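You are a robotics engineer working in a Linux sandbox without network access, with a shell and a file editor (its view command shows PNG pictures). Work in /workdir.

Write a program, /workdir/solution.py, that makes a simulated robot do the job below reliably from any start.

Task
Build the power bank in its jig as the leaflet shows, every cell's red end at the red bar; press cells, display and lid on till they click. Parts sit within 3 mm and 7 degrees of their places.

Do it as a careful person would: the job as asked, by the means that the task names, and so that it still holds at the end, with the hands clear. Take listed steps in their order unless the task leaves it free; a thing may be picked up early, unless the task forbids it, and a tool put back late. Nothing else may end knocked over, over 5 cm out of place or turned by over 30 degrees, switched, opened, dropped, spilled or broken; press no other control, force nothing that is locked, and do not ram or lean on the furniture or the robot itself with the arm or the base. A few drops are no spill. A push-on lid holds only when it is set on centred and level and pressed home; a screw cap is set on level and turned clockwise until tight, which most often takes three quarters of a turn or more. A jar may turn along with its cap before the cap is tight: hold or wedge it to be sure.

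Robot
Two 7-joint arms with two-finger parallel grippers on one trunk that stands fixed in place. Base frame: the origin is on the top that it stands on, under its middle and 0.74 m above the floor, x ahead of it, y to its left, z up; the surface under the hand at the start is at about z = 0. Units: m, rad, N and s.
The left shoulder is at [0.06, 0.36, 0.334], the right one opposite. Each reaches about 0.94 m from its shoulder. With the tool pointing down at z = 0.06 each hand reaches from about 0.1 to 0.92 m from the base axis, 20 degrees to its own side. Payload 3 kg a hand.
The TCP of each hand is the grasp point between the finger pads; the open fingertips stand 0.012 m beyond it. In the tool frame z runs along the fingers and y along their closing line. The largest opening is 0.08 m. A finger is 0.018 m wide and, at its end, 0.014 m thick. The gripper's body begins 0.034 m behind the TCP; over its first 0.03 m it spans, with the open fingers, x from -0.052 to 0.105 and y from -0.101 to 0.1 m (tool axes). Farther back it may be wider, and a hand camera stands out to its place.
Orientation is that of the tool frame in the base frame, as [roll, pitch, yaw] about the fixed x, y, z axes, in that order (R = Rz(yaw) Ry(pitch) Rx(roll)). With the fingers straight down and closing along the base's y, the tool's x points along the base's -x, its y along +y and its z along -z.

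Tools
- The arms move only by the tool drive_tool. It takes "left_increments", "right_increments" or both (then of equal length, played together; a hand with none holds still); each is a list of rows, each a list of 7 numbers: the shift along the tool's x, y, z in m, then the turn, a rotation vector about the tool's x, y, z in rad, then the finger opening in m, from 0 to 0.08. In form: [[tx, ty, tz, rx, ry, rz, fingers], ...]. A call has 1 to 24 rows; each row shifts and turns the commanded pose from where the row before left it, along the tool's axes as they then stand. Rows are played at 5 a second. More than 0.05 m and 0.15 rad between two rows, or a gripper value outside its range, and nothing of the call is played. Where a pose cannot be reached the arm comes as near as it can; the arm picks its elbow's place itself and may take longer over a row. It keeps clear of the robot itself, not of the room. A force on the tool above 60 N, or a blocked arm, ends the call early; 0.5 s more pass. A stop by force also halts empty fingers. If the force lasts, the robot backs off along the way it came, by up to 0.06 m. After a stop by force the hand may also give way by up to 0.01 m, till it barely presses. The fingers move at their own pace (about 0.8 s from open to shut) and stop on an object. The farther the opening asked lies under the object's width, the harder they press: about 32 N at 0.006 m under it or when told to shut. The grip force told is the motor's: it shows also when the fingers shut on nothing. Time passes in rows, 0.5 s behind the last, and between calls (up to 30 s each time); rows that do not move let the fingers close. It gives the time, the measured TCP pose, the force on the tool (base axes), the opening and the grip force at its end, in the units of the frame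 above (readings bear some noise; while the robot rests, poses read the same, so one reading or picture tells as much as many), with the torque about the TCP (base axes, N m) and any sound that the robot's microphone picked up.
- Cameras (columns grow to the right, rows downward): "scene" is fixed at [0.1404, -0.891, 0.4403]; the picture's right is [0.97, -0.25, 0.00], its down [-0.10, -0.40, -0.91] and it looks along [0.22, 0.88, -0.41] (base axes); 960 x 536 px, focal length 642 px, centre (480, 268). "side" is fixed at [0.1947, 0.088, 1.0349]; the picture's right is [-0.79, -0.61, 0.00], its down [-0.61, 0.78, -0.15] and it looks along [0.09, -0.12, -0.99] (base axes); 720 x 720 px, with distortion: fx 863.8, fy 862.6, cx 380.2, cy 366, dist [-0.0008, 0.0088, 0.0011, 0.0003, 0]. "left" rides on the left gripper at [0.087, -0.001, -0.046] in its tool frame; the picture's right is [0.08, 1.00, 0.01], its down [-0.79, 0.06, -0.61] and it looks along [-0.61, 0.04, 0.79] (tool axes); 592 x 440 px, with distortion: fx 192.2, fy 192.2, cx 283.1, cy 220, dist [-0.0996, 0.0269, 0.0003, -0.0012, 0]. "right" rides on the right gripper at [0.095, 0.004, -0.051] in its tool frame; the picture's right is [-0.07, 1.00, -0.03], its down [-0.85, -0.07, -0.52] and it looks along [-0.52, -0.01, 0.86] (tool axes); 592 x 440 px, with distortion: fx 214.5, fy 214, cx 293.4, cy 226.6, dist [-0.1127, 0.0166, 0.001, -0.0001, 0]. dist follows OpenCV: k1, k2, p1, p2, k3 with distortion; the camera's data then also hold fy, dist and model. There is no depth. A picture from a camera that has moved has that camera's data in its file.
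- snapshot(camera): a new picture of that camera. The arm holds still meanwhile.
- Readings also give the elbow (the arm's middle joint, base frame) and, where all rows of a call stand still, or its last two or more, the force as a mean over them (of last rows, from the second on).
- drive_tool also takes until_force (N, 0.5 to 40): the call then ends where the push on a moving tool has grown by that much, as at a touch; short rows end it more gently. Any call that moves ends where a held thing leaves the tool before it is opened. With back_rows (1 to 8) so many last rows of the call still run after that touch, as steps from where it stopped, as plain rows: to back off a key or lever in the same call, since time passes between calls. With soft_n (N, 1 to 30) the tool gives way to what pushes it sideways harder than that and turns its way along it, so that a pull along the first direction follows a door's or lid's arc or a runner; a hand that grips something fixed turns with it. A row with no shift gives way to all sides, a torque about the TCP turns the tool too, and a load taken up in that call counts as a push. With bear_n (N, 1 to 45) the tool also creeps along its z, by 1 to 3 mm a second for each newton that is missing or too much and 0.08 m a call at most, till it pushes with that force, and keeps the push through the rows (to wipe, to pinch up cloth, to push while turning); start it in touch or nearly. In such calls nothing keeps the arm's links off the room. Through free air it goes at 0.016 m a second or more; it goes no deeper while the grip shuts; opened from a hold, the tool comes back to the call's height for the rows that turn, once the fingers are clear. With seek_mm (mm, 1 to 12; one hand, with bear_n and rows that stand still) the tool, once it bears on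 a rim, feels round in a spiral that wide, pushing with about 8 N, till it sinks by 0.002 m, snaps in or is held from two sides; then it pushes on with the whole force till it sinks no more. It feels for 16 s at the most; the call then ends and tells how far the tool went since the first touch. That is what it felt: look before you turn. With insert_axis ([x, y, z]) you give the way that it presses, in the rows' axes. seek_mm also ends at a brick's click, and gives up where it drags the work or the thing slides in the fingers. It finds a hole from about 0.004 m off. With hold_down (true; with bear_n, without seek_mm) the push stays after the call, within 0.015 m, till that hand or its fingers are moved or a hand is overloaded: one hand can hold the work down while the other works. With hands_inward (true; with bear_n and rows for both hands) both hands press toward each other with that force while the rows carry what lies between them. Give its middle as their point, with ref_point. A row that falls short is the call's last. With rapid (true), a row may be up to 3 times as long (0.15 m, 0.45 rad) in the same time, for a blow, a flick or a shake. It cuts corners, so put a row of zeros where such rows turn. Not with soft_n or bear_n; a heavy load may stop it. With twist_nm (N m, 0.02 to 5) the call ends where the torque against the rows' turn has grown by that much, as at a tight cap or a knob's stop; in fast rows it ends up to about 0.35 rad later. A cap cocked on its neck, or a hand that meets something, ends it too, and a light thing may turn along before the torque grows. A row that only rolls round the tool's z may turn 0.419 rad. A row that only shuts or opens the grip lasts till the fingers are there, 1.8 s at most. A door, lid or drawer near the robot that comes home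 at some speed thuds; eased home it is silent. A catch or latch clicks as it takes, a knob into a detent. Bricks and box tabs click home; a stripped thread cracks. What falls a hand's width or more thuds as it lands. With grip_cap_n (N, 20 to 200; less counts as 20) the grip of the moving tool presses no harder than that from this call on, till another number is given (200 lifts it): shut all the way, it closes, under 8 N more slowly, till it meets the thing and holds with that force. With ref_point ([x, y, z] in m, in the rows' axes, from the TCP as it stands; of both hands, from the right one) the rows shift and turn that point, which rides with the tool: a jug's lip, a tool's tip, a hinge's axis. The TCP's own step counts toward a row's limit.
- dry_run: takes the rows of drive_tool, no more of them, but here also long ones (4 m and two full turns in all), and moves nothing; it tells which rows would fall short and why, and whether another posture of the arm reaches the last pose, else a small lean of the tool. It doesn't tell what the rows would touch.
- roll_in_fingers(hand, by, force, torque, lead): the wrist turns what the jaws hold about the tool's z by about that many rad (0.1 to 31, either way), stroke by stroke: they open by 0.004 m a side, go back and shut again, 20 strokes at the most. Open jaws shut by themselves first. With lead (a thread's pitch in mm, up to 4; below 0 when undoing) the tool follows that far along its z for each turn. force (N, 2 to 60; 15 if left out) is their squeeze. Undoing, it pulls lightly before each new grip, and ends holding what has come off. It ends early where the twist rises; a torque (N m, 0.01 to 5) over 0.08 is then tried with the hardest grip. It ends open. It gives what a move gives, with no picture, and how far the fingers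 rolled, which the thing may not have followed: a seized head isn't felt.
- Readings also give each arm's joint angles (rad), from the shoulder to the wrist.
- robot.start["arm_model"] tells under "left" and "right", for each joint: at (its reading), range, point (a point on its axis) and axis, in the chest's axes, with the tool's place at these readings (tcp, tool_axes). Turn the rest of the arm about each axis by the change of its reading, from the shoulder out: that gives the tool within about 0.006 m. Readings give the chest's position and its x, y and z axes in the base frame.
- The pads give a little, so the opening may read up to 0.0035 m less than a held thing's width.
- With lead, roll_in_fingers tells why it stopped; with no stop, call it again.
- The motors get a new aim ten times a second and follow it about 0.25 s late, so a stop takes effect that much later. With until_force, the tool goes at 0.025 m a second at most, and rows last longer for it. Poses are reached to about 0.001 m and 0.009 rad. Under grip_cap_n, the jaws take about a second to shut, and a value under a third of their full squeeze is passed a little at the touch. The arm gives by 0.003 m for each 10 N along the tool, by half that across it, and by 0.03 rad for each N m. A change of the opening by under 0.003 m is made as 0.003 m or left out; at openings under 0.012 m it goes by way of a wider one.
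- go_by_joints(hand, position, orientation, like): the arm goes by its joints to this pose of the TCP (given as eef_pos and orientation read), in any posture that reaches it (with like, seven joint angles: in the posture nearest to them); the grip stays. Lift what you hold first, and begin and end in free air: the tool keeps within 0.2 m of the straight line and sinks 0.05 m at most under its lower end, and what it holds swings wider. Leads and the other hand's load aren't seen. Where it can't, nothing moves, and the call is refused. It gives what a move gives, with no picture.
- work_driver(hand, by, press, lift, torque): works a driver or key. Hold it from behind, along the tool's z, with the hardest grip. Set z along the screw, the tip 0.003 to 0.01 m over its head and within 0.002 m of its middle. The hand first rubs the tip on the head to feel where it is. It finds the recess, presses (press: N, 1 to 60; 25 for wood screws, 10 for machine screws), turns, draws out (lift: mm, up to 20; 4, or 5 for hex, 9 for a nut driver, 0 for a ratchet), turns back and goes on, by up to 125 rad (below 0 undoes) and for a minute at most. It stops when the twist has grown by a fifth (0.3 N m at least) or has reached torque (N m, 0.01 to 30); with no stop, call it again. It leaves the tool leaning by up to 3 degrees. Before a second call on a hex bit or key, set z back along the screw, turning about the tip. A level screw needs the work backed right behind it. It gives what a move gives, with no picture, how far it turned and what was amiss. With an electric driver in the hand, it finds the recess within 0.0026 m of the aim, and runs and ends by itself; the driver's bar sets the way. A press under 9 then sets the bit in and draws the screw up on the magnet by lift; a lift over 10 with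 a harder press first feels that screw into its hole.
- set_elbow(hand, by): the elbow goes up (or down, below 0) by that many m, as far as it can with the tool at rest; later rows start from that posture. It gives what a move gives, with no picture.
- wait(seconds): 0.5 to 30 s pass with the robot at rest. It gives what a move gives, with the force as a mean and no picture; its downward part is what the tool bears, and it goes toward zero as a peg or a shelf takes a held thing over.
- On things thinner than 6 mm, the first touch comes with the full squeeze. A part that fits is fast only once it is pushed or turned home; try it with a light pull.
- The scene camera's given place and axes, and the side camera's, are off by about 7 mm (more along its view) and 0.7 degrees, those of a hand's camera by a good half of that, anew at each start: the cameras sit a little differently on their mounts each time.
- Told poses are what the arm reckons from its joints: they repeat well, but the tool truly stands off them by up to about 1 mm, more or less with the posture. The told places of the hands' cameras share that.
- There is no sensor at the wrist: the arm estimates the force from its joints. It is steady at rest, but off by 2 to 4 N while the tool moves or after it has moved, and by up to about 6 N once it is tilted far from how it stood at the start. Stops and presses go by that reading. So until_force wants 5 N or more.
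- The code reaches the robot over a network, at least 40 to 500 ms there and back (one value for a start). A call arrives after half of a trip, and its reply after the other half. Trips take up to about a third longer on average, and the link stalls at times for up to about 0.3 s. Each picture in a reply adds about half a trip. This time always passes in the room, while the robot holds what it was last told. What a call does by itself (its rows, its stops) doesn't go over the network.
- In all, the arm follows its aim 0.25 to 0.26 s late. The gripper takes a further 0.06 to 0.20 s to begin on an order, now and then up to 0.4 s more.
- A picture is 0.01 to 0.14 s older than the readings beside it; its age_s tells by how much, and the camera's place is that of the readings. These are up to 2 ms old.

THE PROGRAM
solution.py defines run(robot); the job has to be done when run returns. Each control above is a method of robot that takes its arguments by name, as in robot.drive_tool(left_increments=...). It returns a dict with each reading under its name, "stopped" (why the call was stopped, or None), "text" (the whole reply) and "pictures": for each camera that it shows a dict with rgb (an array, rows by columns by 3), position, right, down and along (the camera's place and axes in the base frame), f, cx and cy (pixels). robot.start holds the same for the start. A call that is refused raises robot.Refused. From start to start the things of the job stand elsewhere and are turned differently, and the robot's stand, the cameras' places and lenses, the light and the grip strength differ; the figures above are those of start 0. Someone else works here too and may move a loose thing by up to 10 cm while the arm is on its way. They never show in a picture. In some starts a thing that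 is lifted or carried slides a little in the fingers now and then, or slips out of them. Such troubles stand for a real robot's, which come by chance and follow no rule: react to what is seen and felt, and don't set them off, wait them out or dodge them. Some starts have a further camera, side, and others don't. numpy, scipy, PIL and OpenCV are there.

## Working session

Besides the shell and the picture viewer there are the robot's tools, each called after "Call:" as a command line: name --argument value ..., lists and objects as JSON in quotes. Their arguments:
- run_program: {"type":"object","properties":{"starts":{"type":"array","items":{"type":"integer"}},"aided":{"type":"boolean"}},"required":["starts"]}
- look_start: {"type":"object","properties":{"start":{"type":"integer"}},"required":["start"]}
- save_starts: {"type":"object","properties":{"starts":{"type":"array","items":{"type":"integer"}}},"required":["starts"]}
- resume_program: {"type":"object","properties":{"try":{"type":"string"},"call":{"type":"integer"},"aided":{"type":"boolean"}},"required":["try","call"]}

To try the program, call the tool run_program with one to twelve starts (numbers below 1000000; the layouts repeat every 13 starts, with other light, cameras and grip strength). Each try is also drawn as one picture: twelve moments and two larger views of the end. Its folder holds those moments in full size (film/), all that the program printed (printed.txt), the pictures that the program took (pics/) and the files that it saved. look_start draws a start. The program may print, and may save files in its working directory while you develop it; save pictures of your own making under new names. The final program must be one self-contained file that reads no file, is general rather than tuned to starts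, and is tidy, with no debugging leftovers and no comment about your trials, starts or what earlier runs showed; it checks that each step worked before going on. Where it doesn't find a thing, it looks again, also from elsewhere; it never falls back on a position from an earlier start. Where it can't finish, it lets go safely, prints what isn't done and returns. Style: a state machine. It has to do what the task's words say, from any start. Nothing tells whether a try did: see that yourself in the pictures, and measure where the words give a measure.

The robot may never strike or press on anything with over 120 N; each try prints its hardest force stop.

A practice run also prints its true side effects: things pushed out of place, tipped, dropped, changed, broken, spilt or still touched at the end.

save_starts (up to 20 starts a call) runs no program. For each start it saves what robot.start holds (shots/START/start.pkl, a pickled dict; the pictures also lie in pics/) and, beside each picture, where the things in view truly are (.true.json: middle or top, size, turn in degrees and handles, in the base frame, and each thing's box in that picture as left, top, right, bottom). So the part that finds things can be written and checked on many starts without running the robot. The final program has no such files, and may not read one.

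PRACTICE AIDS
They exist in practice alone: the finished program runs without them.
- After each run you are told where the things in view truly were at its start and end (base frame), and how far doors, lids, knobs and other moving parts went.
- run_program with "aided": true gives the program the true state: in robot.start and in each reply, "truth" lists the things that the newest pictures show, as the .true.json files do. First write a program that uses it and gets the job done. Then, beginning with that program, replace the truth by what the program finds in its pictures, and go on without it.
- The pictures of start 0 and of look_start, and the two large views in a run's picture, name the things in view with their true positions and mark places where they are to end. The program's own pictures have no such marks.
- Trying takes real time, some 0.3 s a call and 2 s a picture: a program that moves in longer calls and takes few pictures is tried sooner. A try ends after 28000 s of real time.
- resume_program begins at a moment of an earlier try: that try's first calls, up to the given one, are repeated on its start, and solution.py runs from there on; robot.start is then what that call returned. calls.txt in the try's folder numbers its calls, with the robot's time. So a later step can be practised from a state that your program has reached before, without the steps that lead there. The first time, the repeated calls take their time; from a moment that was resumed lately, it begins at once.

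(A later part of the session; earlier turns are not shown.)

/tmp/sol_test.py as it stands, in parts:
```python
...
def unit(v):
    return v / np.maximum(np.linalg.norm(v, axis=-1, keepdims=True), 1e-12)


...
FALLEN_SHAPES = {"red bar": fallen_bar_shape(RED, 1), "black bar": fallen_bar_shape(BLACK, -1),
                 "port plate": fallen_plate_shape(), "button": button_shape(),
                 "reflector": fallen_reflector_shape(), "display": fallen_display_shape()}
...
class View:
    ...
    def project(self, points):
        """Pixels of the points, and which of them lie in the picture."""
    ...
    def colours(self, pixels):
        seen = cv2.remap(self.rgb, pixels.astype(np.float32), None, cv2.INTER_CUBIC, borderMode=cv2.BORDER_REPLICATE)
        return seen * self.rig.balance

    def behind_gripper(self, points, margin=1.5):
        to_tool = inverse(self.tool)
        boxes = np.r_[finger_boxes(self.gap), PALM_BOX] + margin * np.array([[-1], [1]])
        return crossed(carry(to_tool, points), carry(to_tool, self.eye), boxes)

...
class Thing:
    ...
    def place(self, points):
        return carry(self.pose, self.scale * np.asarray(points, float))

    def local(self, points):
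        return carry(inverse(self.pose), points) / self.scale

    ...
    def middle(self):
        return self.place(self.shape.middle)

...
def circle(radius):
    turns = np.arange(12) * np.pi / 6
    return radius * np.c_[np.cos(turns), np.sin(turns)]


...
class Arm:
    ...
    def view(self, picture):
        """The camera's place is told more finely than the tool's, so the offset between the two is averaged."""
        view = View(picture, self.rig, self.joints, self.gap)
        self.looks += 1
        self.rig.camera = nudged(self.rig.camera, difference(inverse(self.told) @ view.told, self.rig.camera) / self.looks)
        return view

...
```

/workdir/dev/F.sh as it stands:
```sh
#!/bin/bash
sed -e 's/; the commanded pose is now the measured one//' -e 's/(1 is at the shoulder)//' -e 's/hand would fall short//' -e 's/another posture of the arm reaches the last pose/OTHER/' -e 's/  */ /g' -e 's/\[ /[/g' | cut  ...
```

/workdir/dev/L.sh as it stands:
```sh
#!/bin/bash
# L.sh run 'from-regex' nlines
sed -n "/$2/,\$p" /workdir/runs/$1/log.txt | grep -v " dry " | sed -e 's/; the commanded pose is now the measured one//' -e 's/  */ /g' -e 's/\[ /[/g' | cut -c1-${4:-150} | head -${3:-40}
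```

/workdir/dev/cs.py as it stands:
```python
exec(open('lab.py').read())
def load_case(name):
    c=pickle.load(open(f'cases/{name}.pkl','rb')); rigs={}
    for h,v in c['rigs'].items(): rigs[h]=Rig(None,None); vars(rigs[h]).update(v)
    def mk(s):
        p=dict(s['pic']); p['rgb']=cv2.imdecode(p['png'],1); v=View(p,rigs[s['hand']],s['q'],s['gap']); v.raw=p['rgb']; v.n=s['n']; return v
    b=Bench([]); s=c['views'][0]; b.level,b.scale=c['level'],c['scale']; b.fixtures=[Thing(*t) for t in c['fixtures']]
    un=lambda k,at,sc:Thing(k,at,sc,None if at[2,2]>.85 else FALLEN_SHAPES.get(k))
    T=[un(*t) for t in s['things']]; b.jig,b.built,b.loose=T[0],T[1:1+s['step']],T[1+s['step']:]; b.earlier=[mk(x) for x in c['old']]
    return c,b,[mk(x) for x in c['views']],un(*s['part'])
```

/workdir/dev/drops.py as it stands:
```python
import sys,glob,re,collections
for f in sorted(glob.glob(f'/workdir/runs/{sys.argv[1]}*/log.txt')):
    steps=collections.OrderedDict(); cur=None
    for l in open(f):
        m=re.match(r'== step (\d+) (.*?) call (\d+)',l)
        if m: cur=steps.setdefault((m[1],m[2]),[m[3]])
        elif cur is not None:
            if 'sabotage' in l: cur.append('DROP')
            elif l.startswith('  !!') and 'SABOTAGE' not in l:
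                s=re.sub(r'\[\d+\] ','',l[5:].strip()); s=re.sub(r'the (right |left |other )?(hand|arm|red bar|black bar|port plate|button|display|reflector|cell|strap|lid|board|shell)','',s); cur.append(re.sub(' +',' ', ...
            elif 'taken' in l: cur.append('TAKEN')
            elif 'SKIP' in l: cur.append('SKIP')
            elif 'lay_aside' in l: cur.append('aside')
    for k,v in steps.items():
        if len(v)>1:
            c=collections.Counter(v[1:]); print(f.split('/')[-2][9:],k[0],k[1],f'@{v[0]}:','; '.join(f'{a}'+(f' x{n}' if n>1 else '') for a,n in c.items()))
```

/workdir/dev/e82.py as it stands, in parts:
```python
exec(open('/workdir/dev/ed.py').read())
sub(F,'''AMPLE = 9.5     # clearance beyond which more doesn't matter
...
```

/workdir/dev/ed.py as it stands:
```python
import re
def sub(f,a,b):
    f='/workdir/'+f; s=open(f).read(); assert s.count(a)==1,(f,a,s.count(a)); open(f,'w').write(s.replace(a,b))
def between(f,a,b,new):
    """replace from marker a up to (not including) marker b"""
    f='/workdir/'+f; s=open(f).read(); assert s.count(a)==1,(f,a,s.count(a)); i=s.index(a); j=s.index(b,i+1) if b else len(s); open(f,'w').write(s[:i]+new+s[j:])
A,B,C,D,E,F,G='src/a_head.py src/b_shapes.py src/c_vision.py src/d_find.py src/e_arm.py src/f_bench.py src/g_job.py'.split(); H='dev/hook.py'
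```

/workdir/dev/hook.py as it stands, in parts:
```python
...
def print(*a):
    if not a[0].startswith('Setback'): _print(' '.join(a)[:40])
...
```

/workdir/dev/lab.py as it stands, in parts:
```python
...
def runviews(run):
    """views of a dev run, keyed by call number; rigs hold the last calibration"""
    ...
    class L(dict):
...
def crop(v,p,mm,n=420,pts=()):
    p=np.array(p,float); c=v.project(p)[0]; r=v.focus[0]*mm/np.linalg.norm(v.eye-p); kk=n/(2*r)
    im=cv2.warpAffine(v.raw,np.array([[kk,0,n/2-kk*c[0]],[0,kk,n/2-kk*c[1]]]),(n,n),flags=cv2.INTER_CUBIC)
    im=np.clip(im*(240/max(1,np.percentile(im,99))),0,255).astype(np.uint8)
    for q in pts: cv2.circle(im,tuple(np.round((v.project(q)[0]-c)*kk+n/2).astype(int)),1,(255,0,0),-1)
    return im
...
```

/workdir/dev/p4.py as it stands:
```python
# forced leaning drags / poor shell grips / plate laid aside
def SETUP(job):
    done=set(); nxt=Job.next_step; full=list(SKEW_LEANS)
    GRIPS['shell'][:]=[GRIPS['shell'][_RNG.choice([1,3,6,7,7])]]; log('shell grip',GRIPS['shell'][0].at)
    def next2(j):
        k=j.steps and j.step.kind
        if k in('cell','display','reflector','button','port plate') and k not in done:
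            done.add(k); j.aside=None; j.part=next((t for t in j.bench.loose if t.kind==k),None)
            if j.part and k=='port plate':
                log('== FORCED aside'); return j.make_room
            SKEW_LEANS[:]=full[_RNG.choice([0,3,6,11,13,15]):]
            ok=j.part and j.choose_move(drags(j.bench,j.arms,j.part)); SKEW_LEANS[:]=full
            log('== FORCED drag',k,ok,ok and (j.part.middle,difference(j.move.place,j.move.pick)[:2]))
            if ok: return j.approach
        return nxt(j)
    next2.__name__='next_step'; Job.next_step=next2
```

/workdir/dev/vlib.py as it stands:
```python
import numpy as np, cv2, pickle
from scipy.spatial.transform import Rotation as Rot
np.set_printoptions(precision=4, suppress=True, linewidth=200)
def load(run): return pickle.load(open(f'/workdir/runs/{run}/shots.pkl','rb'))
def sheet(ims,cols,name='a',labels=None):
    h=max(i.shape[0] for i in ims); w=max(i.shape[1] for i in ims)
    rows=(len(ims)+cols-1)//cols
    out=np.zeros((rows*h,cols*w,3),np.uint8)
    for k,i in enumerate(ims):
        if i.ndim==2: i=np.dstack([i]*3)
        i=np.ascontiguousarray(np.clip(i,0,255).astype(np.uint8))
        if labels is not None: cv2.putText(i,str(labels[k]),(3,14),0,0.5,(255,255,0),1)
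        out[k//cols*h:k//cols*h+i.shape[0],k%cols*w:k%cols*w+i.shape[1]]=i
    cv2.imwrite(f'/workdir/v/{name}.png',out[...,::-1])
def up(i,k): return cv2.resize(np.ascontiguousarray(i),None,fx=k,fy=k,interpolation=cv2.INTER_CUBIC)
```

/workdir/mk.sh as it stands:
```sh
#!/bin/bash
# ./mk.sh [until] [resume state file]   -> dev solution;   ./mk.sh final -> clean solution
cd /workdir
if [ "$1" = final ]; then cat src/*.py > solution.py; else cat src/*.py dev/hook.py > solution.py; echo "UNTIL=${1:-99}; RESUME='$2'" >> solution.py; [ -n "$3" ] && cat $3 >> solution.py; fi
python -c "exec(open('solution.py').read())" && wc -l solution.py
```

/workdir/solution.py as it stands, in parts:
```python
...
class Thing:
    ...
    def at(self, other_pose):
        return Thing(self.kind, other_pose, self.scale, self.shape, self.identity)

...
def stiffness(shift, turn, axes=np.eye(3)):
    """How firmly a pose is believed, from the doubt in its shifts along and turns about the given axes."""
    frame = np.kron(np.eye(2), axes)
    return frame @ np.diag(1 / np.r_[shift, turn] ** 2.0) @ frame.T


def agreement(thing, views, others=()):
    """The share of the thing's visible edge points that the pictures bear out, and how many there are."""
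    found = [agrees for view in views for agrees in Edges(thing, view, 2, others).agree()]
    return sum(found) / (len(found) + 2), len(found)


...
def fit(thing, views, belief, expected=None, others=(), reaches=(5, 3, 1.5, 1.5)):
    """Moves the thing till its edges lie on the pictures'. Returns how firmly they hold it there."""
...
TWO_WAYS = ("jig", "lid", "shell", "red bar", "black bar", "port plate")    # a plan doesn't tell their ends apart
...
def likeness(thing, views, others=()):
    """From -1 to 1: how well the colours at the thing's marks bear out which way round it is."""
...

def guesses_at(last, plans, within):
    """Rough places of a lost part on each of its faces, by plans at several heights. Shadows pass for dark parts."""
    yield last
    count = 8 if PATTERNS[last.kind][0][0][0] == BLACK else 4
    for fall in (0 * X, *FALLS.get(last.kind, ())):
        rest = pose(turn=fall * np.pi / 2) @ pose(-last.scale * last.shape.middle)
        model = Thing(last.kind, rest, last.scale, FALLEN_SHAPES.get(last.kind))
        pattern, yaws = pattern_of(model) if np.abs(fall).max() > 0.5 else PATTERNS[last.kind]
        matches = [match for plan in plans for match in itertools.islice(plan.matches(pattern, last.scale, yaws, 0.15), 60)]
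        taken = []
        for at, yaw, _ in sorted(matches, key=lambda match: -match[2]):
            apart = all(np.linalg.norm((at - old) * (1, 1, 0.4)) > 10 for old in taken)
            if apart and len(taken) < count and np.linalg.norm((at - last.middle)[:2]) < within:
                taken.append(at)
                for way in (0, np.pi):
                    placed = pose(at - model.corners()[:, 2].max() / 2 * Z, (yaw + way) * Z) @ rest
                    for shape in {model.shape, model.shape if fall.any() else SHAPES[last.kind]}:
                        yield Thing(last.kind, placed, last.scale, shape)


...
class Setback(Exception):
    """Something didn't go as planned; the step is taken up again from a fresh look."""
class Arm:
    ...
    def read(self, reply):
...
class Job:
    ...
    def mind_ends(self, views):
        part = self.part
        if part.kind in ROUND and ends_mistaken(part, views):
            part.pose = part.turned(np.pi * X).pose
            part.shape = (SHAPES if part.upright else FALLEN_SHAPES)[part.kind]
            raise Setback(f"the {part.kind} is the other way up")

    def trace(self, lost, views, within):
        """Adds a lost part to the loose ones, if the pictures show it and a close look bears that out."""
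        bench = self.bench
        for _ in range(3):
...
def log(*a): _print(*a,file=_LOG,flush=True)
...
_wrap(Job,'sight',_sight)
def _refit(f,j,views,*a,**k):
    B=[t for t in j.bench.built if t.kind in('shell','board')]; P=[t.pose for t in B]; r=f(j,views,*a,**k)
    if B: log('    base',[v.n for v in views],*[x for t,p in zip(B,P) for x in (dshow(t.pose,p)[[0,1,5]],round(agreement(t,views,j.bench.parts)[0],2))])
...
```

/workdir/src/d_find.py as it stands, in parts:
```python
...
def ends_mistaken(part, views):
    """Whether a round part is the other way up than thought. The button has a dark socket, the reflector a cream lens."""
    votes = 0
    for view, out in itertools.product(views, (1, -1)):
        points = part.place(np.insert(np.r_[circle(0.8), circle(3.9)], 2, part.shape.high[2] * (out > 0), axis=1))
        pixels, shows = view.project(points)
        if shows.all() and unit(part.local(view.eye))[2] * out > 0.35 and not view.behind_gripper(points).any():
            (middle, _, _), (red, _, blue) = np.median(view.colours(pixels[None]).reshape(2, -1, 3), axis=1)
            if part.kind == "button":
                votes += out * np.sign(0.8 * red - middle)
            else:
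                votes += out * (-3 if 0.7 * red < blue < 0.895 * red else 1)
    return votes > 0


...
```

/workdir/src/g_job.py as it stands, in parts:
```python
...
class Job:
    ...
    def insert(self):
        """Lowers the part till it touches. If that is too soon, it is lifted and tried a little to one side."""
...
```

```bash
cd /workdir; ls runs/033_start140 | head -5; ls -la runs/033_start140/views.pkl; python dev/drops.py 033; for r in runs/033*; do echo $r; grep -h "shell grip\|FORCED\|stray.*within 190\|passed its limit" $r/log.txt | sed -e 's/array//g' | dev/F.sh 130; done
```

```text
calls.txt
film.png
log.txt
printed.txt
rigs.pkl
140 3 board @253: aside
140 10 cell @682: aside
140 11 strap @751: grasp was stopped: stopped in row 
140 14 button @1024: aside; TAKEN
141 3 board @224: aside
141 12 display @653: grasp the fingers didn't close on ; aside
141 14 button @864: TAKEN
142 3 board @249: aside
142 14 button @842: approach is the other way up; aside; TAKEN
143 0 shell @118: aside
143 3 board @249: aside
143 10 cell @609: aside
143 14 button @865: approach is the other way up; TAKEN
144 0 shell @128: approach isn't where it was
144 3 board @265: aside
144 15 lid @1140: approach isn't where it was; aside
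145 3 board @223: aside
145 10 cell @587: aside
145 12 display @717: aside
145 14 button @903: approach is the other way up x12; aside; TAKEN
145 15 lid @1280: aside
runs/033_start140
shell grip (45.2, 0, 5.2)
== FORCED aside
 stray port plate [311] within 190: [379.58 115.54 2.34] tilt 0 share 0.79 TRUE [380. 115. 3.] 0 52s
== FORCED drag cell True (([294.36, 234.17, 6.03]), ([22., 0.]))
 stray cell [379] within 190: [315.57 235.69 5.63] tilt 0 share 0.87 TRUE [315. 236. 6.] 11 11s
 stray strap [775] within 190: [228.25 -224.51 4.38] tilt 0 share 0.87 TRUE [228. -225. 5.] 0 18s
== FORCED drag display True (([486.31, -300.07, -1.93]), ([-11. , 19.05]))
 stray display [859] within 190: [483.27 -285.61 -2.45] tilt 0 share 0.98 TRUE [483. -286. -2.] 0 15s
== FORCED drag reflector True (([120.22, -100.09, -2.86]), ([22., 0.]))
 stray reflector [949] within 190: [120.38 -99.19 -3.22] tilt 0 share 0.99 TRUE [120. -99. -2.] 0 6s
== FORCED drag button True (([113.89, -174.87, -1. ]), ([22., 0.]))
 stray button [1027] within 190: [122.12 -179.28 -3.02] tilt 90 share 0.90 TRUE [123. -179. -2.] 90 4s
 stray button [1115] within 190: [378.8 99.29 -2.28] tilt 90 share 0.96 TRUE [379. 99. -2.] 90 7s
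runs/033_start141
shell grip (-13.0, 18, 6.5)
== FORCED aside
 stray port plate [280] within 190: [427.63 -331.99 3.64] tilt 0 share 0.88 TRUE [427. -332. 4.] 0 21s
== FORCED drag cell True (([355.3 , 218.66, 6.99]), ([22., 0.]))
 stray cell [347] within 190: [375.6 219.32 6.73] tilt 0 share 0.94 TRUE [376. 219. 7.] 9 13s
== FORCED drag display True (([362.6 , -352.86, -1.39]), ([-11. , 19.05]))
 stray display [656] within 190: [351.18 -334.71 -0.74] tilt 0 share 0.98 TRUE [351. -335. -1.] 0 20s
 stray display [699] within 190: [342.69 -327.82 -0.45] tilt 0 share 0.98 TRUE [342. -328. -1.] 0 24s
== FORCED drag reflector True (([162.73, 20.26, -1.52]), ([19.05, 11. ]))
 stray reflector [797] within 190: [165.06 20.78 -1.7 ] tilt 0 share 0.99 TRUE [165. 21. -1.] 0 11s
== FORCED drag button True (([323.62, -316.64, 0.05]), ([0., 22.]))
 stray button [867] within 190: [320.69 -307.69 -0.75] tilt 90 share 0.92 TRUE [321. -307. -1.] 90 3s
runs/033_start142
shell grip (9.100000000000005, 18, 6.5)
== FORCED aside
 stray port plate [305] within 190: [410.23 -188.25 7.47] tilt 0 share 0.98 TRUE [410. -188. 8.] 0 34s
== FORCED drag cell True (([233.34, 120.75, 10.95]), ([22., 0.]))
 stray cell [383] within 190: [235.48 120.86 10.66] tilt 0 share 0.91 TRUE [236. 121. 11.] 4 11s
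== FORCED drag display True (([335.27, -242.26, 6.48]), ([22., 0.]))
 stray display [701] within 190: [336.04 -243.65 7.34] tilt 0 share 0.84 TRUE [336. -244. 7.] 0 42s
== FORCED drag reflector True (([353.46, -440.52, 2.79]), ([22., 0.]))
 stray reflector [776] within 190: [353.16 -440.7 2. ] tilt 0 share 0.93 TRUE [353. -441. 3.] 0 8s
== FORCED drag button True (([171.16, -242.97, 4.02]), ([22., 0.]))
 stray button [847] within 190: [178.42 -245.94 2.56] tilt 90 share 0.67 TRUE [179. -246. 3.] 90 8s
 stray button [927] within 190: [409.72 -187.17 3.33] tilt 90 share 0.94 TRUE [410. -187. 3.] 90 7s
runs/033_start143
shell grip (-57.2, -18, 6.5)
== FORCED aside
== FORCED drag cell True (([244.4 , 140.14, 12.69]), ([22., 0.]))
 stray cell [360] within 190: [258.89 141.17 12.74] tilt 0 share 0.92 TRUE [259. 141. 13.] 27 14s
== FORCED drag display True (([343.2 , -456.16, 5.23]), ([0., 22.]))
 stray display [724] within 190: [342.99 -450.17 6.11] tilt 0 share 0.81 TRUE [343. -450. 5.] 0 24s
== FORCED drag reflector True (([185.18, -12.04, 4.58]), ([11. , 19.05]))
 stray reflector [799] within 190: [196.02 8.52 4.8 ] tilt 0 share 0.99 TRUE [196. 9. 5.] 0 9s
== FORCED drag button True (([349.69, -374.46, 6.24]), ([22., 0.]))
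 stray button [868] within 190: [358.92 -362.15 7.19] tilt 0 share 0.60 TRUE [361. -363. 5.] 90 9s
runs/033_start144
shell grip (45.2, 0, 5.2)
 stray shell [153] within 190: [441.44 -175.11 6.7 ] tilt 0 share 0.97 TRUE [441. -176. 6.] 0 9s
== FORCED aside
 stray port plate [336] within 190: [345.46 -508.32 4.88] tilt 0 share 0.84 TRUE [345. -508. 5.] 0 15s
== FORCED drag cell True (([235.16, -42.95, 7.75]), ([22., 0.]))
 stray cell [425] within 190: [239.83 -49.27 7.63] tilt 0 share 0.89 TRUE [240. -49. 8.] 17 12s
== FORCED drag display True (([227.41, -223.86, -0.36]), ([0., 22.]))
 stray display [753] within 190: [227.75 -206.08 0.89] tilt 0 share 0.99 TRUE [228. -206. 0.] 0 38s
== FORCED drag reflector True (([78.36, -225.38, -0.62]), ([22., 0.]))
 stray reflector [907] within 190: [79.03 -225.93 -0.35] tilt 0 share 0.99 TRUE [79. -226. 0.] 0 10s
== FORCED drag button True (([229.18, -523.14, 1.16]), ([22., 0.]))
 stray button [1090] within 190: [229.06 -523.28 -0.83] tilt 180 share 0.73 TRUE [229. -523. 2.] 0 6s
 stray lid [1294] within 190: [297.6 -172.3 31.9] tilt 0 share 0.84 TRUE [297. -172. 33.] 1 10s
runs/033_start145
shell grip (-13.0, 18, 6.5)
== FORCED aside
 stray port plate [281] within 190: [234.17 -28.01 6.94] tilt 0 share 0.84 TRUE [234. -28. 7.] 0 44s
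== FORCED drag cell True (([407.78, 192.95, 9.85]), ([22., 0.]))
 stray cell [358] within 190: [428.45 191.25 9.59] tilt 0 share 0.94 TRUE [428. 191. 9.] 9 12s
== FORCED drag display True (([551.59, -240.17, 2.53]), ([-19.05, 11. ]))
 stray display [734] within 190: [534.77 -229.25 1.89] tilt 0 share 0.87 TRUE [535. -229. 2.] 0 22s
 [814] heard: snap / stopped in row 3 (right hand): the force on the tool passed its limit at 60 N (the readings are from after th
== FORCED drag reflector True (([408.59, -300.57, 1.67]), ([22., 0.]))
 stray reflector [836] within 190: [429.7 -301.75 1.22] tilt 0 share 0.89 TRUE [429. -302. 2.] 0 9s
== FORCED drag button True (([124.16, -74.33, 2.88]), ([22., 0.]))
 stray button [924] within 190: [133.52 -74.52 2.35] tilt 90 share 0.85 TRUE [134. -74. 2.] 90 3s
 stray button [1029] within 190: [232.96 -20.7 2. ] tilt 90 share 0.89 TRUE [233. -21. 2.] 91 8sls: cannot access 'runs/033_start140/views.pkl': No such file or directory
```

```bash
cd /workdir; ls runs/03[123]*/views.pkl 2>/dev/null | wc -l; ls dev/cases | wc -l; dev/L.sh 033_start144 '== step 15' 70 150 | grep -v "home\|hold change\|touch\|grown" | head -48; dev/L.sh 033_start145 'stray button .1029' 90 150 | grep -v "home\|== step\|recover" | head -30
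```

```text
1
205
== step 15 lid call 1140 t 1651 cpu 279 mb 257
 sight [1144, 1147] [-0.21 0.35 -0.11 0.1 -0.02 0.13] [0.57 0.36] foot 0.00
 sight [1144, 1147, 1150] [-0.07 0.01 0.06 -0.09 0.01 -0.09] [0.55 0.38 0.56] foot 0.00
 approach right grip 14 at 0 cost 0.9 drop 0.0 [491. -472. 30.] [0.15 -0.02 -0.11] [-0. -0. 1.63]
 [1152] feel [0.09 -0.41 -0.92] z 28.62 F [-0.1 0.9 -0.7] gap 26.60
 grasp gap-width -0.49 hold [-0.32 0. -29.46 -0. -0.11 -180. ]
 [1163] feel [0.5 0.24 3.61] z 48.27 F [0.6 0.1 1.2] gap 13.70
 [1164] feel [0.1 0.53 2.21] z 46.87 F [0.7 0.3 1.8] gap 13.70
 [1170] feel [0.83 1.17 8.76] z 60.59 F [-1.5 1.2 4.3] gap 0.00
 [1171] feel [1.22 1.41 2. ] z 60.08 F [-1.3 2.7 17.5] gap 0.00
 [1172] feel [1.75 1.44 4.1 ] z 59.68 F [-0.8 1.3 29.2] gap 0.00
 [1173] feel [2.28 1.71 6.3 ] z 59.38 F [-0.7 0.4 48.2] gap 0.00
 [1178] feel [0.6 0.33 6.89] z 42.97 F [0.6 0.6 2.3] gap 40.00
 [1179] feel [0.83 0.69 2.3 ] z 42.77 F [0.8 1.3 8.3] gap 40.00
 [1180] feel [1.2 1.06 4.3 ] z 42.27 F [1.5 1.1 15.2] gap 40.00
 [1181] feel [1.93 1.28 6.6 ] z 42.07 F [1.3 1.8 27.9] gap 40.00
 [1182] feel [2.4 1.4 8.8] z 41.77 F [2. -1.1 37.5] gap 40.00
 [1183] feel [2.75 1.34 10.22] z 41.77 F [3.5 1.4 37.4] gap 40.00
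 [1184] feel [2.95 1.21 11.53] z 41.67 F [3.3 -3.4 53.8] gap 40.00
 [1189] feel [0.14 0.26 9.1 ] z 45.17 F [-1.3 -0.2 4.2] gap 51.80
 [1190] feel [0.91 0.25 1.6 ] z 44.27 F [-1. -1.1 12.2] gap 51.80
 [1191] feel [0.8 0.14 3.4 ] z 43.57 F [1.1 -0.5 22.1] gap 51.80
 [1192] feel [1.09 0.48 5.5 ] z 43.17 F [0.6 -1.8 33.8] gap 51.80
 [1193] feel [1.19 0.59 7.43] z 43.07 F [2.9 -1.5 41.7] gap 51.80
 [1194] feel [1.24 0.71 8.5 ] z 42.97 F [3.8 -1. 45.4] gap 51.80
 [1195] feel [1.39 0.86 9.6 ] z 42.87 F [4. -1.6 49.8] gap 51.80
 [1197] feel [0.08 0.18 0.47] z 91.31 F [-0.2 0.6 0.1] gap 51.80
 [1198] feel [0.3 0.31 -0.21] z 115.44 F [-0.2 1.3 -0.9] gap 51.80
 [1199] feel [-0.27 0.34 -0.09] z 140.36 F [-0.1 1.4 -1.3] gap 51.80
 [1200] feel [-0.13 0.47 -0.57] z 164.68 F [0. 0.4 -1.6] gap 51.80
 [1201] feel [0.3 0.41 0.25] z 190.30 F [0.8 0.8 -1.7] gap 51.80
 [1202] feel [0.24 0.64 0.36] z 215.21 F [-0.1 1.3 -0.9] gap 51.80
 [1203] unwind from [2.49 1.07 -1.88 2.91 0.97 1.31 -1.76]
 base [1218, 1221] [0. 0. -0.] 0.0 [-0. -0. -0.] 0.0
 sight [1218, 1221] [0.16 0.55 -1.16 -0. 0. 0.02] [0.41 0.55] foot 22.72
 verdict True [0.61 1.84] felt False share 0.48
 [1225] feel [1.03 0.81 8.86] z 60.69 F [-0.5 2. 1.3] gap 0.00
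 [1226] feel [1.32 0.75 2.1 ] z 60.29 F [-0.7 3. 10.6] gap 0.00
 [1227] feel [1.89 0.82 4.2 ] z 59.89 F [-1.4 1.6 18.8] gap 0.00
 [1228] feel [2.19 1.29 6.3 ] z 59.49 F [-0.3 0.1 29.8] gap 0.00
 [1229] feel [2.78 1.42 8.7 ] z 59.39 F [-2.8 4. 38.7] gap 0.00
 [1230] feel [2.91 1.34 9.92] z 59.39 F [-0.3 1.8 41.5] gap 0.00
 [1231] feel [3.05 1.4 11.1 ] z 59.39 F [-0.4 2.2 44.6] gap 0.00
 [1232] feel [3.26 1.36 12.2 ] z 59.29 F [-2.3 2. 48.9] gap 0.00
 [1237] feel [0.98 0.28 6.81] z 42.88 F [1.3 1.4 2.4] gap 40.00
 [1238] feel [1.3 0.53 2.3 ] z 42.68 F [1.1 1.9 7.4] gap 40.00
 [1239] feel [1.62 0.95 4.3 ] z 42.18 F [0.9 0.4 14.6] gap 40.00
 [1240] feel [2.21 1.33 6.6 ] z 41.98 F [2.5 1.3 22.7] gap 40.00
 stray button [1029] within 190: [232.96 -20.7 2. ] tilt 90 share 0.89 TRUE [233. -21. 2.] 91 8s
 stray button [1041] within 25: [233.23 -20.52 2.3 ] tilt 90 share 0.85 TRUE [233. -21. 2.] 91 7s
 search -> next_step
 sight [1056, 1059] [-0.35 0.2 0.3 0.48 -0. 0. ] [0.79 0.86] foot 0.10
 sight [1056, 1059, 1062] [0.09 -0.17 0.05 -0.18 0. -0. ] [0.75 0.84 0.96] foot 0.19
 !! approach [1062] the button is the other way up
 sight [1068, 1071] [0.56 -0.19 0.71 0.27 0. -0. ] [0.68 0.76] foot 0.75
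 sight [1068, 1071, 1074] [0.07 0.1 -0.02 -0.08 -0. -0. ] [0.68 0.74 0.96] foot 0.82
 !! approach [1074] the button is the other way up
 sight [1082, 1085] [-0.03 0.38 0.7 0.4 0. -0. ] [0.83 0.73] foot 0.79
 sight [1082, 1085, 1089] [-0.21 -0.02 -0.02 0.04 -0. 0. ] [0.83 0.77 0.92] foot 0.58
 !! approach [1089] the button is the other way up
 [1092] unwind from [-0.7 -0.73 1.87 2.5 1.2 0.9 0.28]
 sight [1107, 1113] [0.02 0.08 0.42 -0.41 -0. 0. ] [0.83 0.68] foot 0.60
 sight [1107, 1113, 1117] [-0.18 0.01 0.03 -0.41 -0. -0. ] [0.79 0.62 0.96] foot 0.42
 !! approach [1117] the button is the other way up
 sight [1125, 1128] [0.24 0.11 0.53 0.51 -0. -0. ] [0.9 0.8] foot 0.66
 sight [1125, 1128, 1131] [-0.29 -0.13 -0.12 -0.17 -0. 0. ] [0.83 0.8 0.9 ] foot 0.37
 !! approach [1131] the button is the other way up
 [1134] unwind from [-0.7 -0.81 1.77 2.53 1.18 1.14 -0.01]
 sight [1150, 1153] [0.25 -0.2 0.35 -0.89 -0. -0. ] [0.79 0.85] foot 0.62
 sight [1150, 1153, 1156] [0.13 -0.05 0.05 -0.04 0. -0. ] [0.79 0.92 0.96] foot 0.76
 !! approach [1156] the button is the other way up
 [1159] unwind from [-1.16 -0.4 2.35 2.67 0.13 0.19 -1.75]
 sight [1178, 1181] [-0.19 0.52 0.42 3.28 0. -0. ] [0.94 0.79] foot 0.56
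 sight [1178, 1181, 1184] [-0.18 -0.25 -0.11 -1.73 -0. 0. ] [0.96 0.79 0.85] foot 0.38
 !! approach [1184] the button is the other way up
 sight [1192, 1195] [-0.03 0.3 0.48 -0.25 0. -0. ] [0.82 0.8 ] foot 0.34
 sight [1192, 1195, 1198] [0.16 -0.07 0.18 -0.45 -0. -0. ] [0.82 0.78 0.96] foot 0.50
 !! approach [1198] the button is the other way up
```

```bash
cd /workdir; ls -la runs/*/views.pkl | awk '{print $5,$9}' | tail -5; dev/L.sh 033_start144 '\[1240\] feel' 130 150 | grep -v "home\|hold change\|touch\|grown\|gap 51\|gap 40" | head -50; dev/L.sh 033_start144 'stray button .1090' 24 150 | grep -v "home\|== step\|recover"; df -h /workdir | tail -1
```

```text
8388340 runs/026_start93/views.pkl
21985946 runs/027_start89/views.pkl
30025979 runs/028_start89/views.pkl
19345882 runs/030_start99/views.pkl
29987815 runs/031_start113/views.pkl
 [1264] unwind from [2.49 1.07 -1.88 2.91 0.97 1.31 -1.76]
 base [1279, 1282] [0. 0. -0.] 0.0 [-0. -0. -0.] 0.0
 sight [1279, 1282] [0.79 1.09 -1.05 -0. 0. -0.02] [0.43 0.55] foot 22.83
 verdict True [1.38 1.95] felt False share 0.49
== step 15 lid call 1282 t 1870 cpu 283 mb 257
 sight [1286, 1289] [-1.45 0.09 -0.34 0. 0. 0.45] [0.36 0.35] foot 22.49
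 !! approach [1289] the lid isn't where it was
 recover -> next_step
== step 15 lid call 1291 t 1878 cpu 284 mb 257
 stray lid [1294] within 190: [297.6 -172.3 31.9] tilt 0 share 0.84 TRUE [297. -172. 33.] 1 10s
 stray lid [1306] within 25: [297.59 -172.57 32.23] tilt 0 share 0.71 TRUE [297. -172. 33.] 1 10s
 search -> next_step
== step 15 lid call 1315 t 1938 cpu 305 mb 259
 make_room -> approach
 sight [1321, 1324] [0.21 -0.03 -0.23 -0. -0. 0.06] [0.59 0.57] foot 22.87
 sight [1321, 1324, 1327] [0.07 -0.07 -0.02 0. 0. 0.05] [0.59 0.54 0.55] foot 22.84
 approach right grip 14 at 0 cost 5.0 drop 0.0 [298. -172. 51.] [-0. 0. 1.64] [0. -0. 0.23]
 [1330] feel [-0.12 -0.26 -0.29] z 50.78 F [0.7 1.6 0.4] gap 22.00
 grasp gap-width -0.49 hold [0.47 0. -34.25 0. -0.3 -0. ]
 [1338] feel [0.73 0.1 2.51] z 28.09 F [-0.7 1. 1.7] gap 13.70
 lay_aside -> next_step
== step 15 lid call 1340 t 1972 cpu 308 mb 259
 sight [1346, 1349] [-0.11 -0.04 0.54 0.12 0.47 -0.1 ] [0.9 0.82] foot 0.06
 sight [1346, 1349, 1352] [0.08 0. -0.03 0. -0. 0.02] [0.9 0.81 0.89] foot 0.03
 approach left grip 14 at 0 cost 0.5 drop 0.0 [395. 196. 24.] [0. -0. 0.23] [-0. -0. -1.51]
 [1354] feel [0.73 0.09 0.09] z 24.18 F [-1.1 3.1 -0.1] gap 26.60
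 grasp gap-width -0.49 hold [-0.42 -0. -29.95 -0. -0.02 0. ]
 [1365] feel [0.07 -0.4 7.18] z 52.33 F [1.6 -0.2 2.7] gap 13.70
 [1366] feel [-0.12 -0.3 0.99] z 46.13 F [1.3 3. 8.9] gap 13.70
 [1372] feel [0.85 -0.19 7.2 ] z 59.03 F [0.2 0.7 0.8] gap 0.00
 [1373] feel [0.66 -0.48 2.4 ] z 58.93 F [0.5 1. 5.7] gap 0.00
 [1374] feel [0.8 -0.92 4.8 ] z 58.83 F [-0.2 0.2 11.5] gap 0.00
 [1375] feel [0.97 -1.32 7.3 ] z 58.83 F [0.3 0.1 16.1] gap 0.00
 [1376] feel [1.35 -1.81 9.6 ] z 58.63 F [-1. 2.3 22.6] gap 0.00
 [1377] feel [1.57 -2.35 12.1 ] z 58.63 F [1.2 2.7 27.5] gap 0.00
 [1378] feel [1.9 -3.09 14.5 ] z 58.53 F [0.7 4.3 32.3] gap 0.00
 [1379] heard: snap
 [1379] feel [1.86 -3.33 15.69] z 57.43 F [-0.2 3.8 37.2] gap 0.00
 [1380] feel [1.87 -3.68 17.17] z 57.43 F [-0.3 2.2 37.5] gap 0.00
 base [1384, 1387] [0. 0. -0.] 0.0 [-0. -0. -0.] 0.0
 verdict True [0.56 0.06] felt True share 0.79
== step 16 call 1387 t 2037 cpu 309 mb 259
 finish -> None
END left 0 calls 1390 t 2039 {'drive_tool': 1046, 'dry_run': 312, 'snapshot': 144, 'go_by_joints': 54, 'gj': 1276, 'bad': 60}
 stray button [1090] within 190: [229.06 -523.28 -0.83] tilt 180 share 0.73 TRUE [229. -523. 2.] 0 6s
 stray button [1102] within 25: [229.04 -523.2 0.93] tilt 0 share 0.93 TRUE [229. -523. 2.] 0 7s
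 search -> next_step
 sight [1115, 1118] [-0.06 -0.09 0.38 -0. -0. -2.86] [0.76 0.78] foot -0.00
 sight [1115, 1118, 1121] [0.08 0.1 0. 0. 0. -1.39] [0.7 0.8 0.74] foot -0.00
 approach right grip 11 at 0 cost 4.3 drop 0.5 [230. -524. 14.] [0.25 0.25 -0.79] [-0.19 0.29 0.58]
 [1123] feel [-0.45 -0.47 -0.26] z 14.16 F [0.2 0. 0.8] gap 16.90
 grasp gap-width -1.55 hold [5.68 -0. -19.06 -0. -20.25 0. ]
 bring hold change [0.21 -0.06 0. -0. -0. -0.01]
 [1132] feel [0.32 0.35 -0.44] z 36.47 F [0. 1.1 1. ] gap 9.70
 base [1137, 1140] [-0.17 -0.26 0.12] 0.86 [-1.05 0.45 0.09] 0.48
 verdict True [0.49 -0.2 ] felt True share 0.87
 sight [1144, 1147] [-0.21 0.35 -0.11 0.1 -0.02 0.13] [0.57 0.36] foot 0.00
 sight [1144, 1147, 1150] [-0.07 0.01 0.06 -0.09 0.01 -0.09] [0.55 0.38 0.56] foot 0.00
 approach right grip 14 at 0 cost 0.9 drop 0.0 [491. -472. 30.] [0.15 -0.02 -0.11] [-0. -0. 1.63]
 [1152] feel [0.09 -0.41 -0.92] z 28.62 F [-0.1 0.9 -0.7] gap 26.60
 grasp gap-width -0.49 hold [-0.32 0. -29.46 -0. -0.11 -180. ]
 bring hold change [-0.16 -0.06 0. -0. 0. -0.18]
/dev/vda        252G  5.4G   76G   7% /
```

```bash
cd /workdir && python - <<'EOF'
exec(open('dev/ed.py').read())
sub(D,'''def guesses_at(last''','''def sides_mistaken(part, views, others):
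    """Whether a part with a symmetrical outline is half a turn round from how it was thought to stand."""
    ways = [part.at(part.pose), part.turned(np.pi * Z)]
    for way in ways:
        fit(way, views, stiffness((2, 2, 2), (1e-4, 1e-4, 0.1)), others=others, reaches=(2, 1.5, 1.5))
    as_thought, turned = (agreement(way, views, others)[0] + 0.5 * likeness(way, views, others) for way in ways)
    return turned > as_thought + 0.15


def guesses_at(last''')
sub(G,'''            raise Setback(f"the {part.kind} is the other way up")
''','''            raise Setback(f"the {part.kind} is the other way up")
        if part.kind in TWO_WAYS and not part.fallen and sides_mistaken(part, views, self.bench.parts):
            part.pose = part.turned(np.pi * Z).pose
            raise Setback(f"the {part.kind} is the other way round")
''')
sub(H,'''def _refit(f,j''','''_sides=sides_mistaken
def sides_mistaken(part,views,others):
    ways = [part.at(part.pose), part.turned(np.pi * Z)]
    for way in ways: fit(way, views, stiffness((2, 2, 2), (1e-4, 1e-4, 0.1)), others=others, reaches=(2, 1.5, 1.5))
    log('    sides',_STATE,part.kind,np.array([x for w in ways for x in (agreement(w,views,others)[0],likeness(w,views,others))])); return _sides(part,views,others)
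def _refit(f,j''')
EOF
ls runs/033_start145/ | tr '\n' ' '; ./mk.sh 15 /workdir/runs/033_start145/$(grep -o "call 105[0-9]" runs/033_start145/log.txt | head -1 | sed 's/call /state/').pkl; tail -1 solution.py
```

```text
calls.txt film.png log.txt printed.txt rigs.pkl solution.py state1001.pkl state1026.pkl state1050.pkl state1064.pkl state1076.pkl state1103.pkl state1119.pkl state1144.pkl state1172.pkl state118.pkl state1186.pkl state1200.pkl state1280.pkl state1305.pkl state1343.pkl state164.pkl state195.pkl state223.pkl state278.pkl state302.pkl state355.pkl state379.pkl state418.pkl state457.pkl state508.pkl state547.pkl state587.pkl state629.pkl state671.pkl state717.pkl state755.pkl state781.pkl state833.pkl state858.pkl state903.pkl state945.pkl state957.pkl state970.pkl state985.pkl 2584 solution.py
UNTIL=15; RESUME='/workdir/runs/033_start145/state1050.pkl'
```

Call:
resume_program --try "033_start145" --call 1050 --aided true

```text
start 145: the program ran to its end; ended at 1667 s after 64 calls; force stops 1, the hardest at 60 N; side effects: none; picture: runs/034_start145/film.png
truly, at the start (base frame, m): power bank shell middle [0.463, 0.022, 0.008], turned -101.0 degrees; red contact bar middle [0.515, 0.235, 0.009], turned -94.0 degrees; black contact bar middle [0.477, 0.238, 0.009], turned -94.0 degrees; power bank board middle [0.38, -0.129, 0.012], turned -100.0 degrees; port plate middle [0.256, -0.121, 0.011], turned -10.0 degrees; cell strap middle [0.306, -0.16, 0.009], turned -100.0 degrees; lamp reflector middle [0.408, -0.3, 0.002], turned 50.0 degrees; power button middle [0.124, -0.074, 0.003], turned 153.0 degrees; round cell middle [0.321, 0.386, 0.006], turned -108.0 degrees; round cell middle [0.41, 0.243, 0.01],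 turned -94.0 degrees; round cell middle [0.407, 0.193, 0.01], turned -94.0 degrees; round cell middle [0.159, 0.243, 0.006], turned 33.0 degrees; round cell middle [0.242, 0.22, 0.008], turned -75.0 degrees; round cell middle [0.214, 0.134, 0.006], turned -150.0 degrees; charge display middle [0.551, -0.24, 0.002], turned 17.0 degrees; power bank lid middle [0.318, -0.308, 0.013], turned 62.0 degrees
truly, at the end (base frame, m): power bank shell middle [0.33, 0.037, 0.015], turned -93.0 degrees; red contact bar middle [0.363, 0.057, 0.015], turned -93.0 degrees; black contact bar middle [0.299, 0.062, 0.015], turned -94.0 degrees; power bank board middle [0.325, -0.026, 0.018], turned -93.0 degrees; port plate middle [0.325, -0.049, 0.016], turned -93.0 degrees; cell strap middle [0.331, 0.06, 0.025], turned -92.0 degrees; lamp reflector middle [0.34, -0.036, 0.019], turned 133.0 degrees; power button middle [0.311, -0.014, 0.024], turned 124.0 degrees; round cell middle [0.329, 0.029, 0.015], turned -93.0 degrees; round cell middle [0.333, 0.092, 0.015], turned -93.0 degrees; round cell middle [0.334, 0.113, 0.015], turned -93.0 degrees; round cell middle [0.328, 0.007, 0.015], turned -94.0 degrees; round cell middle [0.33, 0.05, 0.015], turned -94.0 degrees; round cell middle [0.332, 0.071, 0.015], turned -93.0 degrees; charge display middle [0.334, -0.016, 0.02], turned 87.0 degrees; power bank lid middle [0.318, -0.308, 0.013], turned 62.0 degrees
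```

```bash
cd /workdir; grep -v " dry \|home\|feel" runs/034_start145/log.txt | dev/F.sh 130 | head -20; cd dev; cat > t100.py <<'EOF'
exec(open('lab.py').read())
V,_=runviews(sys.argv[1]); ims=[];L=[]
for n,s in V.S.items():
  if s['state']=='approach' and s['kind']=='button':
    v=V[n]; last=[m for m,x in V.S.items() if m>=n and x['state']=='approach'][:3][-1]; part=V[last].part; part.shape=FALLEN_SHAPES['button']; P=[]; txt=''
    for out in (1,-1):
        points = part.place(np.insert(np.r_[circle(0.8), circle(3.9)], 2, part.shape.high[2] * (out > 0), axis=1)); pixels, shows = v.project(points); c=unit(part.local(v.eye))[2] * out
        if c>.2:
            (middle, _, _), (red, _, blue) = np.median(v.colours(pixels[None]).reshape(2, -1, 3), axis=1); txt+=f' {out} c{c:.2f} {middle/red:.2f}'; P=points[12::3]
    ims.append(crop(v,part.middle,14,300,P)); L.append(f'{n}{txt}')
sheet(ims[:10],5,labels=L)
EOF
python t100.py 034
```

```text
== step 14 button call 1050 t 910 cpu 1 mb 87
 sight [1056, 1059] [0.27 0.14 0.37 -0.67 -0. 0. ] [0.81 0.82] foot 0.72
 sight [1056, 1059, 1062] [-0.29 -0.14 -0.06 0.54 -0. 0. ] [0.88 0.72 0.96] foot 0.43
 approach right grip 11 at -2 cost 8.6 drop 0.0 [225. -21. 12.] [-0.02 0.2 0.1 ] [0.58 0.18 1.66]
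 grasp gap-width -1.11 hold [3.96 0. -9.19 0. -78.67 180. ]
 bring -> hand_over
 [1070] TRUTH off [0.15 0.18 -0.4 ] tilt 46
 take left grip 11 at 0 cost 5.4 [380.11 14.9 140.31 -0.99 -0.04 0. -1.38]
 [1075] TRUTH off [13.2 1.51 106.45] tilt 46
 [1077] TRUTH off [13.35 1.88 50.9 ] tilt 46
 [1079] TRUTH off [12.87 -0.21 18.15] tilt 46
 [1083] TRUTH off [11.99 0.62 5.62] tilt 46
 taken [-0.01 0. 0.57 0. 0.2 0. ] gap 8.7 [0.7 0.8 1.6]
 [1086] unwind from [-1.17 0.3 1.72 2.65 0.39 0.56 -1.32]
 hand_over hold change [7.38 -0. 10.81 -0. -67.42 0. ]
 bring hold change [-0.06 -0.02 -0. 0. -0. -0. ]
 base [1111, 1114] [-0.28 0.14 -0.08] 0.94 [-0.67 -0.54 -0.14] 0.67
 verdict True [0.36 -0.28] felt True share 0.86
== step 15 lid call 1114 t 1038 cpu 52 mb 116
END left 1 calls 1114 t 1038 {'dry_run': 15, 'drive_tool': 41, 'snapshot': 10, 'go_by_joints': 9, 'gj': 1096}
```

View /workdir/v/a.png

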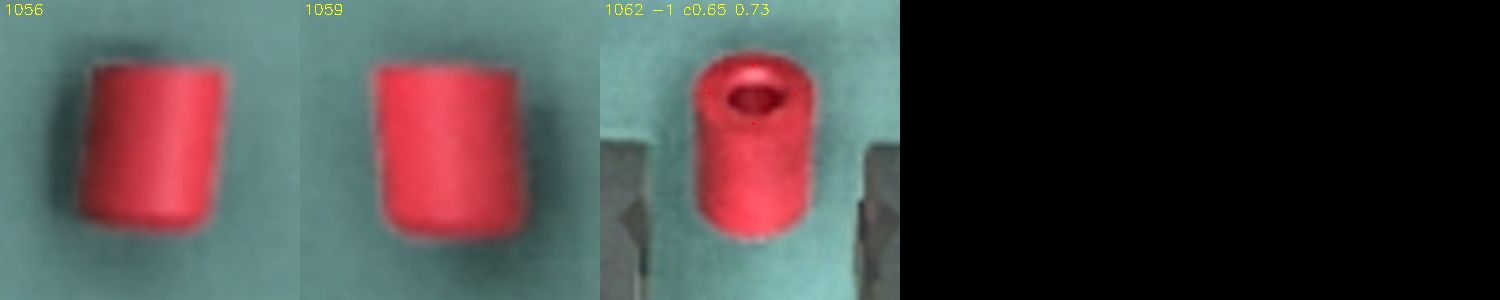

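```bash
cd /workdir/dev; cat > t101.py <<'EOF'
exec(open('cs.py').read())
R={k:v for h in(0,1) for k,v in pickle.load(open(f'res_s2_{h}.pkl','rb')).items()}
def stats(part,v,out):
    z=part.shape.high[2]*(out>0); col=lambda pts,z: v.colours(v.project(part.place(np.insert(pts,2,z,axis=1)))[0][None])[0,:,0]
    ring=np.median(col(circle(3.9),z)); return np.array([np.median(col(circle(.8),z)),np.percentile(col(np.r_[circle(.8),circle(1.8)],z),20),np.median(col(circle(.8),z-out))])/ring
def show(name,part,vs,t):
    for out in(1,-1):
        S=[(unit(part.local(v.eye))[2]*out,stats(part,v,out)) for v in vs if unit(part.local(v.eye))[2]*out>.35 and v.project(part.middle)[1] and not v.behind_gripper(part.middle[None])[0]]
        if S: print(name,t,out,' | '.join(f'{c:.1f}: '+' '.join(f'{x:.2f}' for x in s) for c,s in S[:4]))
for k,r in sorted(R.items()):
    if r['kind']=='button' and r['off'] is not None and r['within']==25:
        c,b,vs,last=load_case(k); show(k[-7:],Thing('button',r['pose'],b.scale),vs,r['tilt'])
V,_=runviews('034'); show('034',V[1062].part,[V[1062]],90); show('034',V[1114].part,[V[1111],V[1114]],0)
EOF
python t101.py
```

```text
t69_688 0 -1 0.9: 1.04 1.03 1.04 | 0.9: 1.01 1.01 1.01 | 0.9: 1.01 1.00 1.00
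t73_943 0 -1 0.9: 1.04 1.04 1.04 | 0.9: 1.07 1.05 1.06
t73_988 0 1 0.9: 1.01 1.01 1.02 | 0.9: 1.02 1.01 1.02
t82_881 90 1 0.5: 1.05 0.99 1.27 | 0.7: 1.02 0.97 1.05
t86_968 180 1 1.0: 0.23 0.23 0.23 | 1.0: 0.40 0.35 0.37 | 0.9: 0.33 0.30 0.30 | 0.9: 0.27 0.22 0.24
t96_784 180 1 0.9: 0.23 0.20 0.20 | 0.9: 0.37 0.28 0.29 | 0.9: 0.56 0.42 0.44 | 0.9: 0.40 0.33 0.33
t96_830 180 -1 0.9: 0.18 0.17 0.16 | 0.8: 0.40 0.34 0.33 | 0.9: 0.39 0.37 0.35 | 0.9: 0.33 0.30 0.29
11_1107 51 1 0.6: 1.05 1.05 1.06 | 0.9: 1.03 1.03 1.04 | 0.6: 1.09 1.07 1.09
111_926 50 1 0.6: 1.01 1.01 1.02 | 0.9: 1.03 1.03 1.03 | 0.6: 1.07 1.07 1.07
111_968 51 1 0.6: 1.04 1.03 1.06 | 0.9: 1.04 1.03 1.04 | 0.6: 1.07 1.07 1.08
034 90 -1 0.6: 0.73 0.71 0.73
034 0 1 0.9: 1.15 1.15 1.15 | 0.8: 1.13 1.12 1.15
```

```bash
cd /workdir && python - <<'EOF'
exec(open('dev/ed.py').read())
sub(D,'np.r_[circle(0.8), circle(3.9)]','np.r_[circle(1.2), circle(3.9)]')
sub(D,'''            (middle, _, _), (red, _, blue) = np.median(view.colours(pixels[None]).reshape(2, -1, 3), axis=1)
''','''            middle, ring = view.colours(pixels[None]).reshape(2, -1, 3)
            red, _, blue = np.median(ring, axis=0)
''')
sub(D,'np.sign(0.8 * red - middle)','np.sign(0.89 * red - np.percentile(middle[:, 0], 25))')
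EOF
./mk.sh
```

```text
2585 solution.py
```

Call:
run_program --starts '[144,134,135,136,137,138,139,146,147,148,157]'

```text
start 144: the simulator could not run this start; take another

start 134: the simulator could not run this start; take another

start 135: the simulator could not run this start; take another

start 136: the simulator could not run this start; take another

start 137: the simulator could not run this start; take another

start 138: the simulator could not run this start; take another

start 139: the simulator could not run this start; take another

start 146: the simulator could not run this start; take another

start 147: the simulator could not run this start; take another

start 148: the simulator could not run this start; take another

start 157: the simulator could not run this start; take another
```

```bash
cd /workdir; ls -d runs/03[4-9]* ; ls -la runs/035*/ 2>/dev/null | head -20; python -c "import solution; print('import ok')"; free -m | head -2; ps aux --sort=-%cpu | head -4 | cut -c1-150
```

```text
runs/034_start145
runs/035_start134
runs/035_start135
runs/035_start136
runs/035_start137
runs/035_start138
runs/035_start139
runs/035_start144
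runs/035_start146
runs/035_start147
runs/035_start148
runs/035_start157
runs/035_start134/:
total 10736
drwxr-xr-x   4 agent agent     4096 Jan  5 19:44 .
drwxr-xr-x 169 agent agent     4096 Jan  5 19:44 ..
drwxr-xr-x   2 agent agent     4096 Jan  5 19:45 .link
-rw-r--r--   1 agent agent        0 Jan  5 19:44 log.txt
drwxr-xr-x   2 agent agent     4096 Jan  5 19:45 pics
-rw-r--r--   1 agent agent        0 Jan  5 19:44 printed.txt
-rw-r--r--   1 agent agent     2150 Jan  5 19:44 rigs.pkl
-rw-r--r--   1 agent agent   136611 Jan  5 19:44 solution.py
-rw-r--r--   1 agent agent 10831593 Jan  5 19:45 views.pkl

runs/035_start135/:
total 10228
drwxr-xr-x   4 agent agent     4096 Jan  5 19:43 .
drwxr-xr-x 169 agent agent     4096 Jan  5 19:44 ..
drwxr-xr-x   2 agent agent     4096 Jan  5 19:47 .link
-rw-r--r--   1 agent agent        0 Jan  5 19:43 log.txt
drwxr-xr-x   2 agent agent     4096 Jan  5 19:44 pics
-rw-r--r--   1 agent agent        0 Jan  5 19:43 printed.txt
import ok
               total        used        free      shared  buff/cache   available
Mem:            3983         413        3106          13         697        3570
USER       PID %CPU %MEM    VSZ   RSS TTY      STAT START   TIME COMMAND
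root      2967  0.9  0.0      0     0 ?        I    19:48   0:00 [kworker/0:1-events]
root         1  0.7  0.3  65556 13308 ?        S<Ll 19:12   0:16 /process_api --firecracker-init --addr 0.0.0.0:2024 --max-ws-buffer-size 32768 --bloc
```

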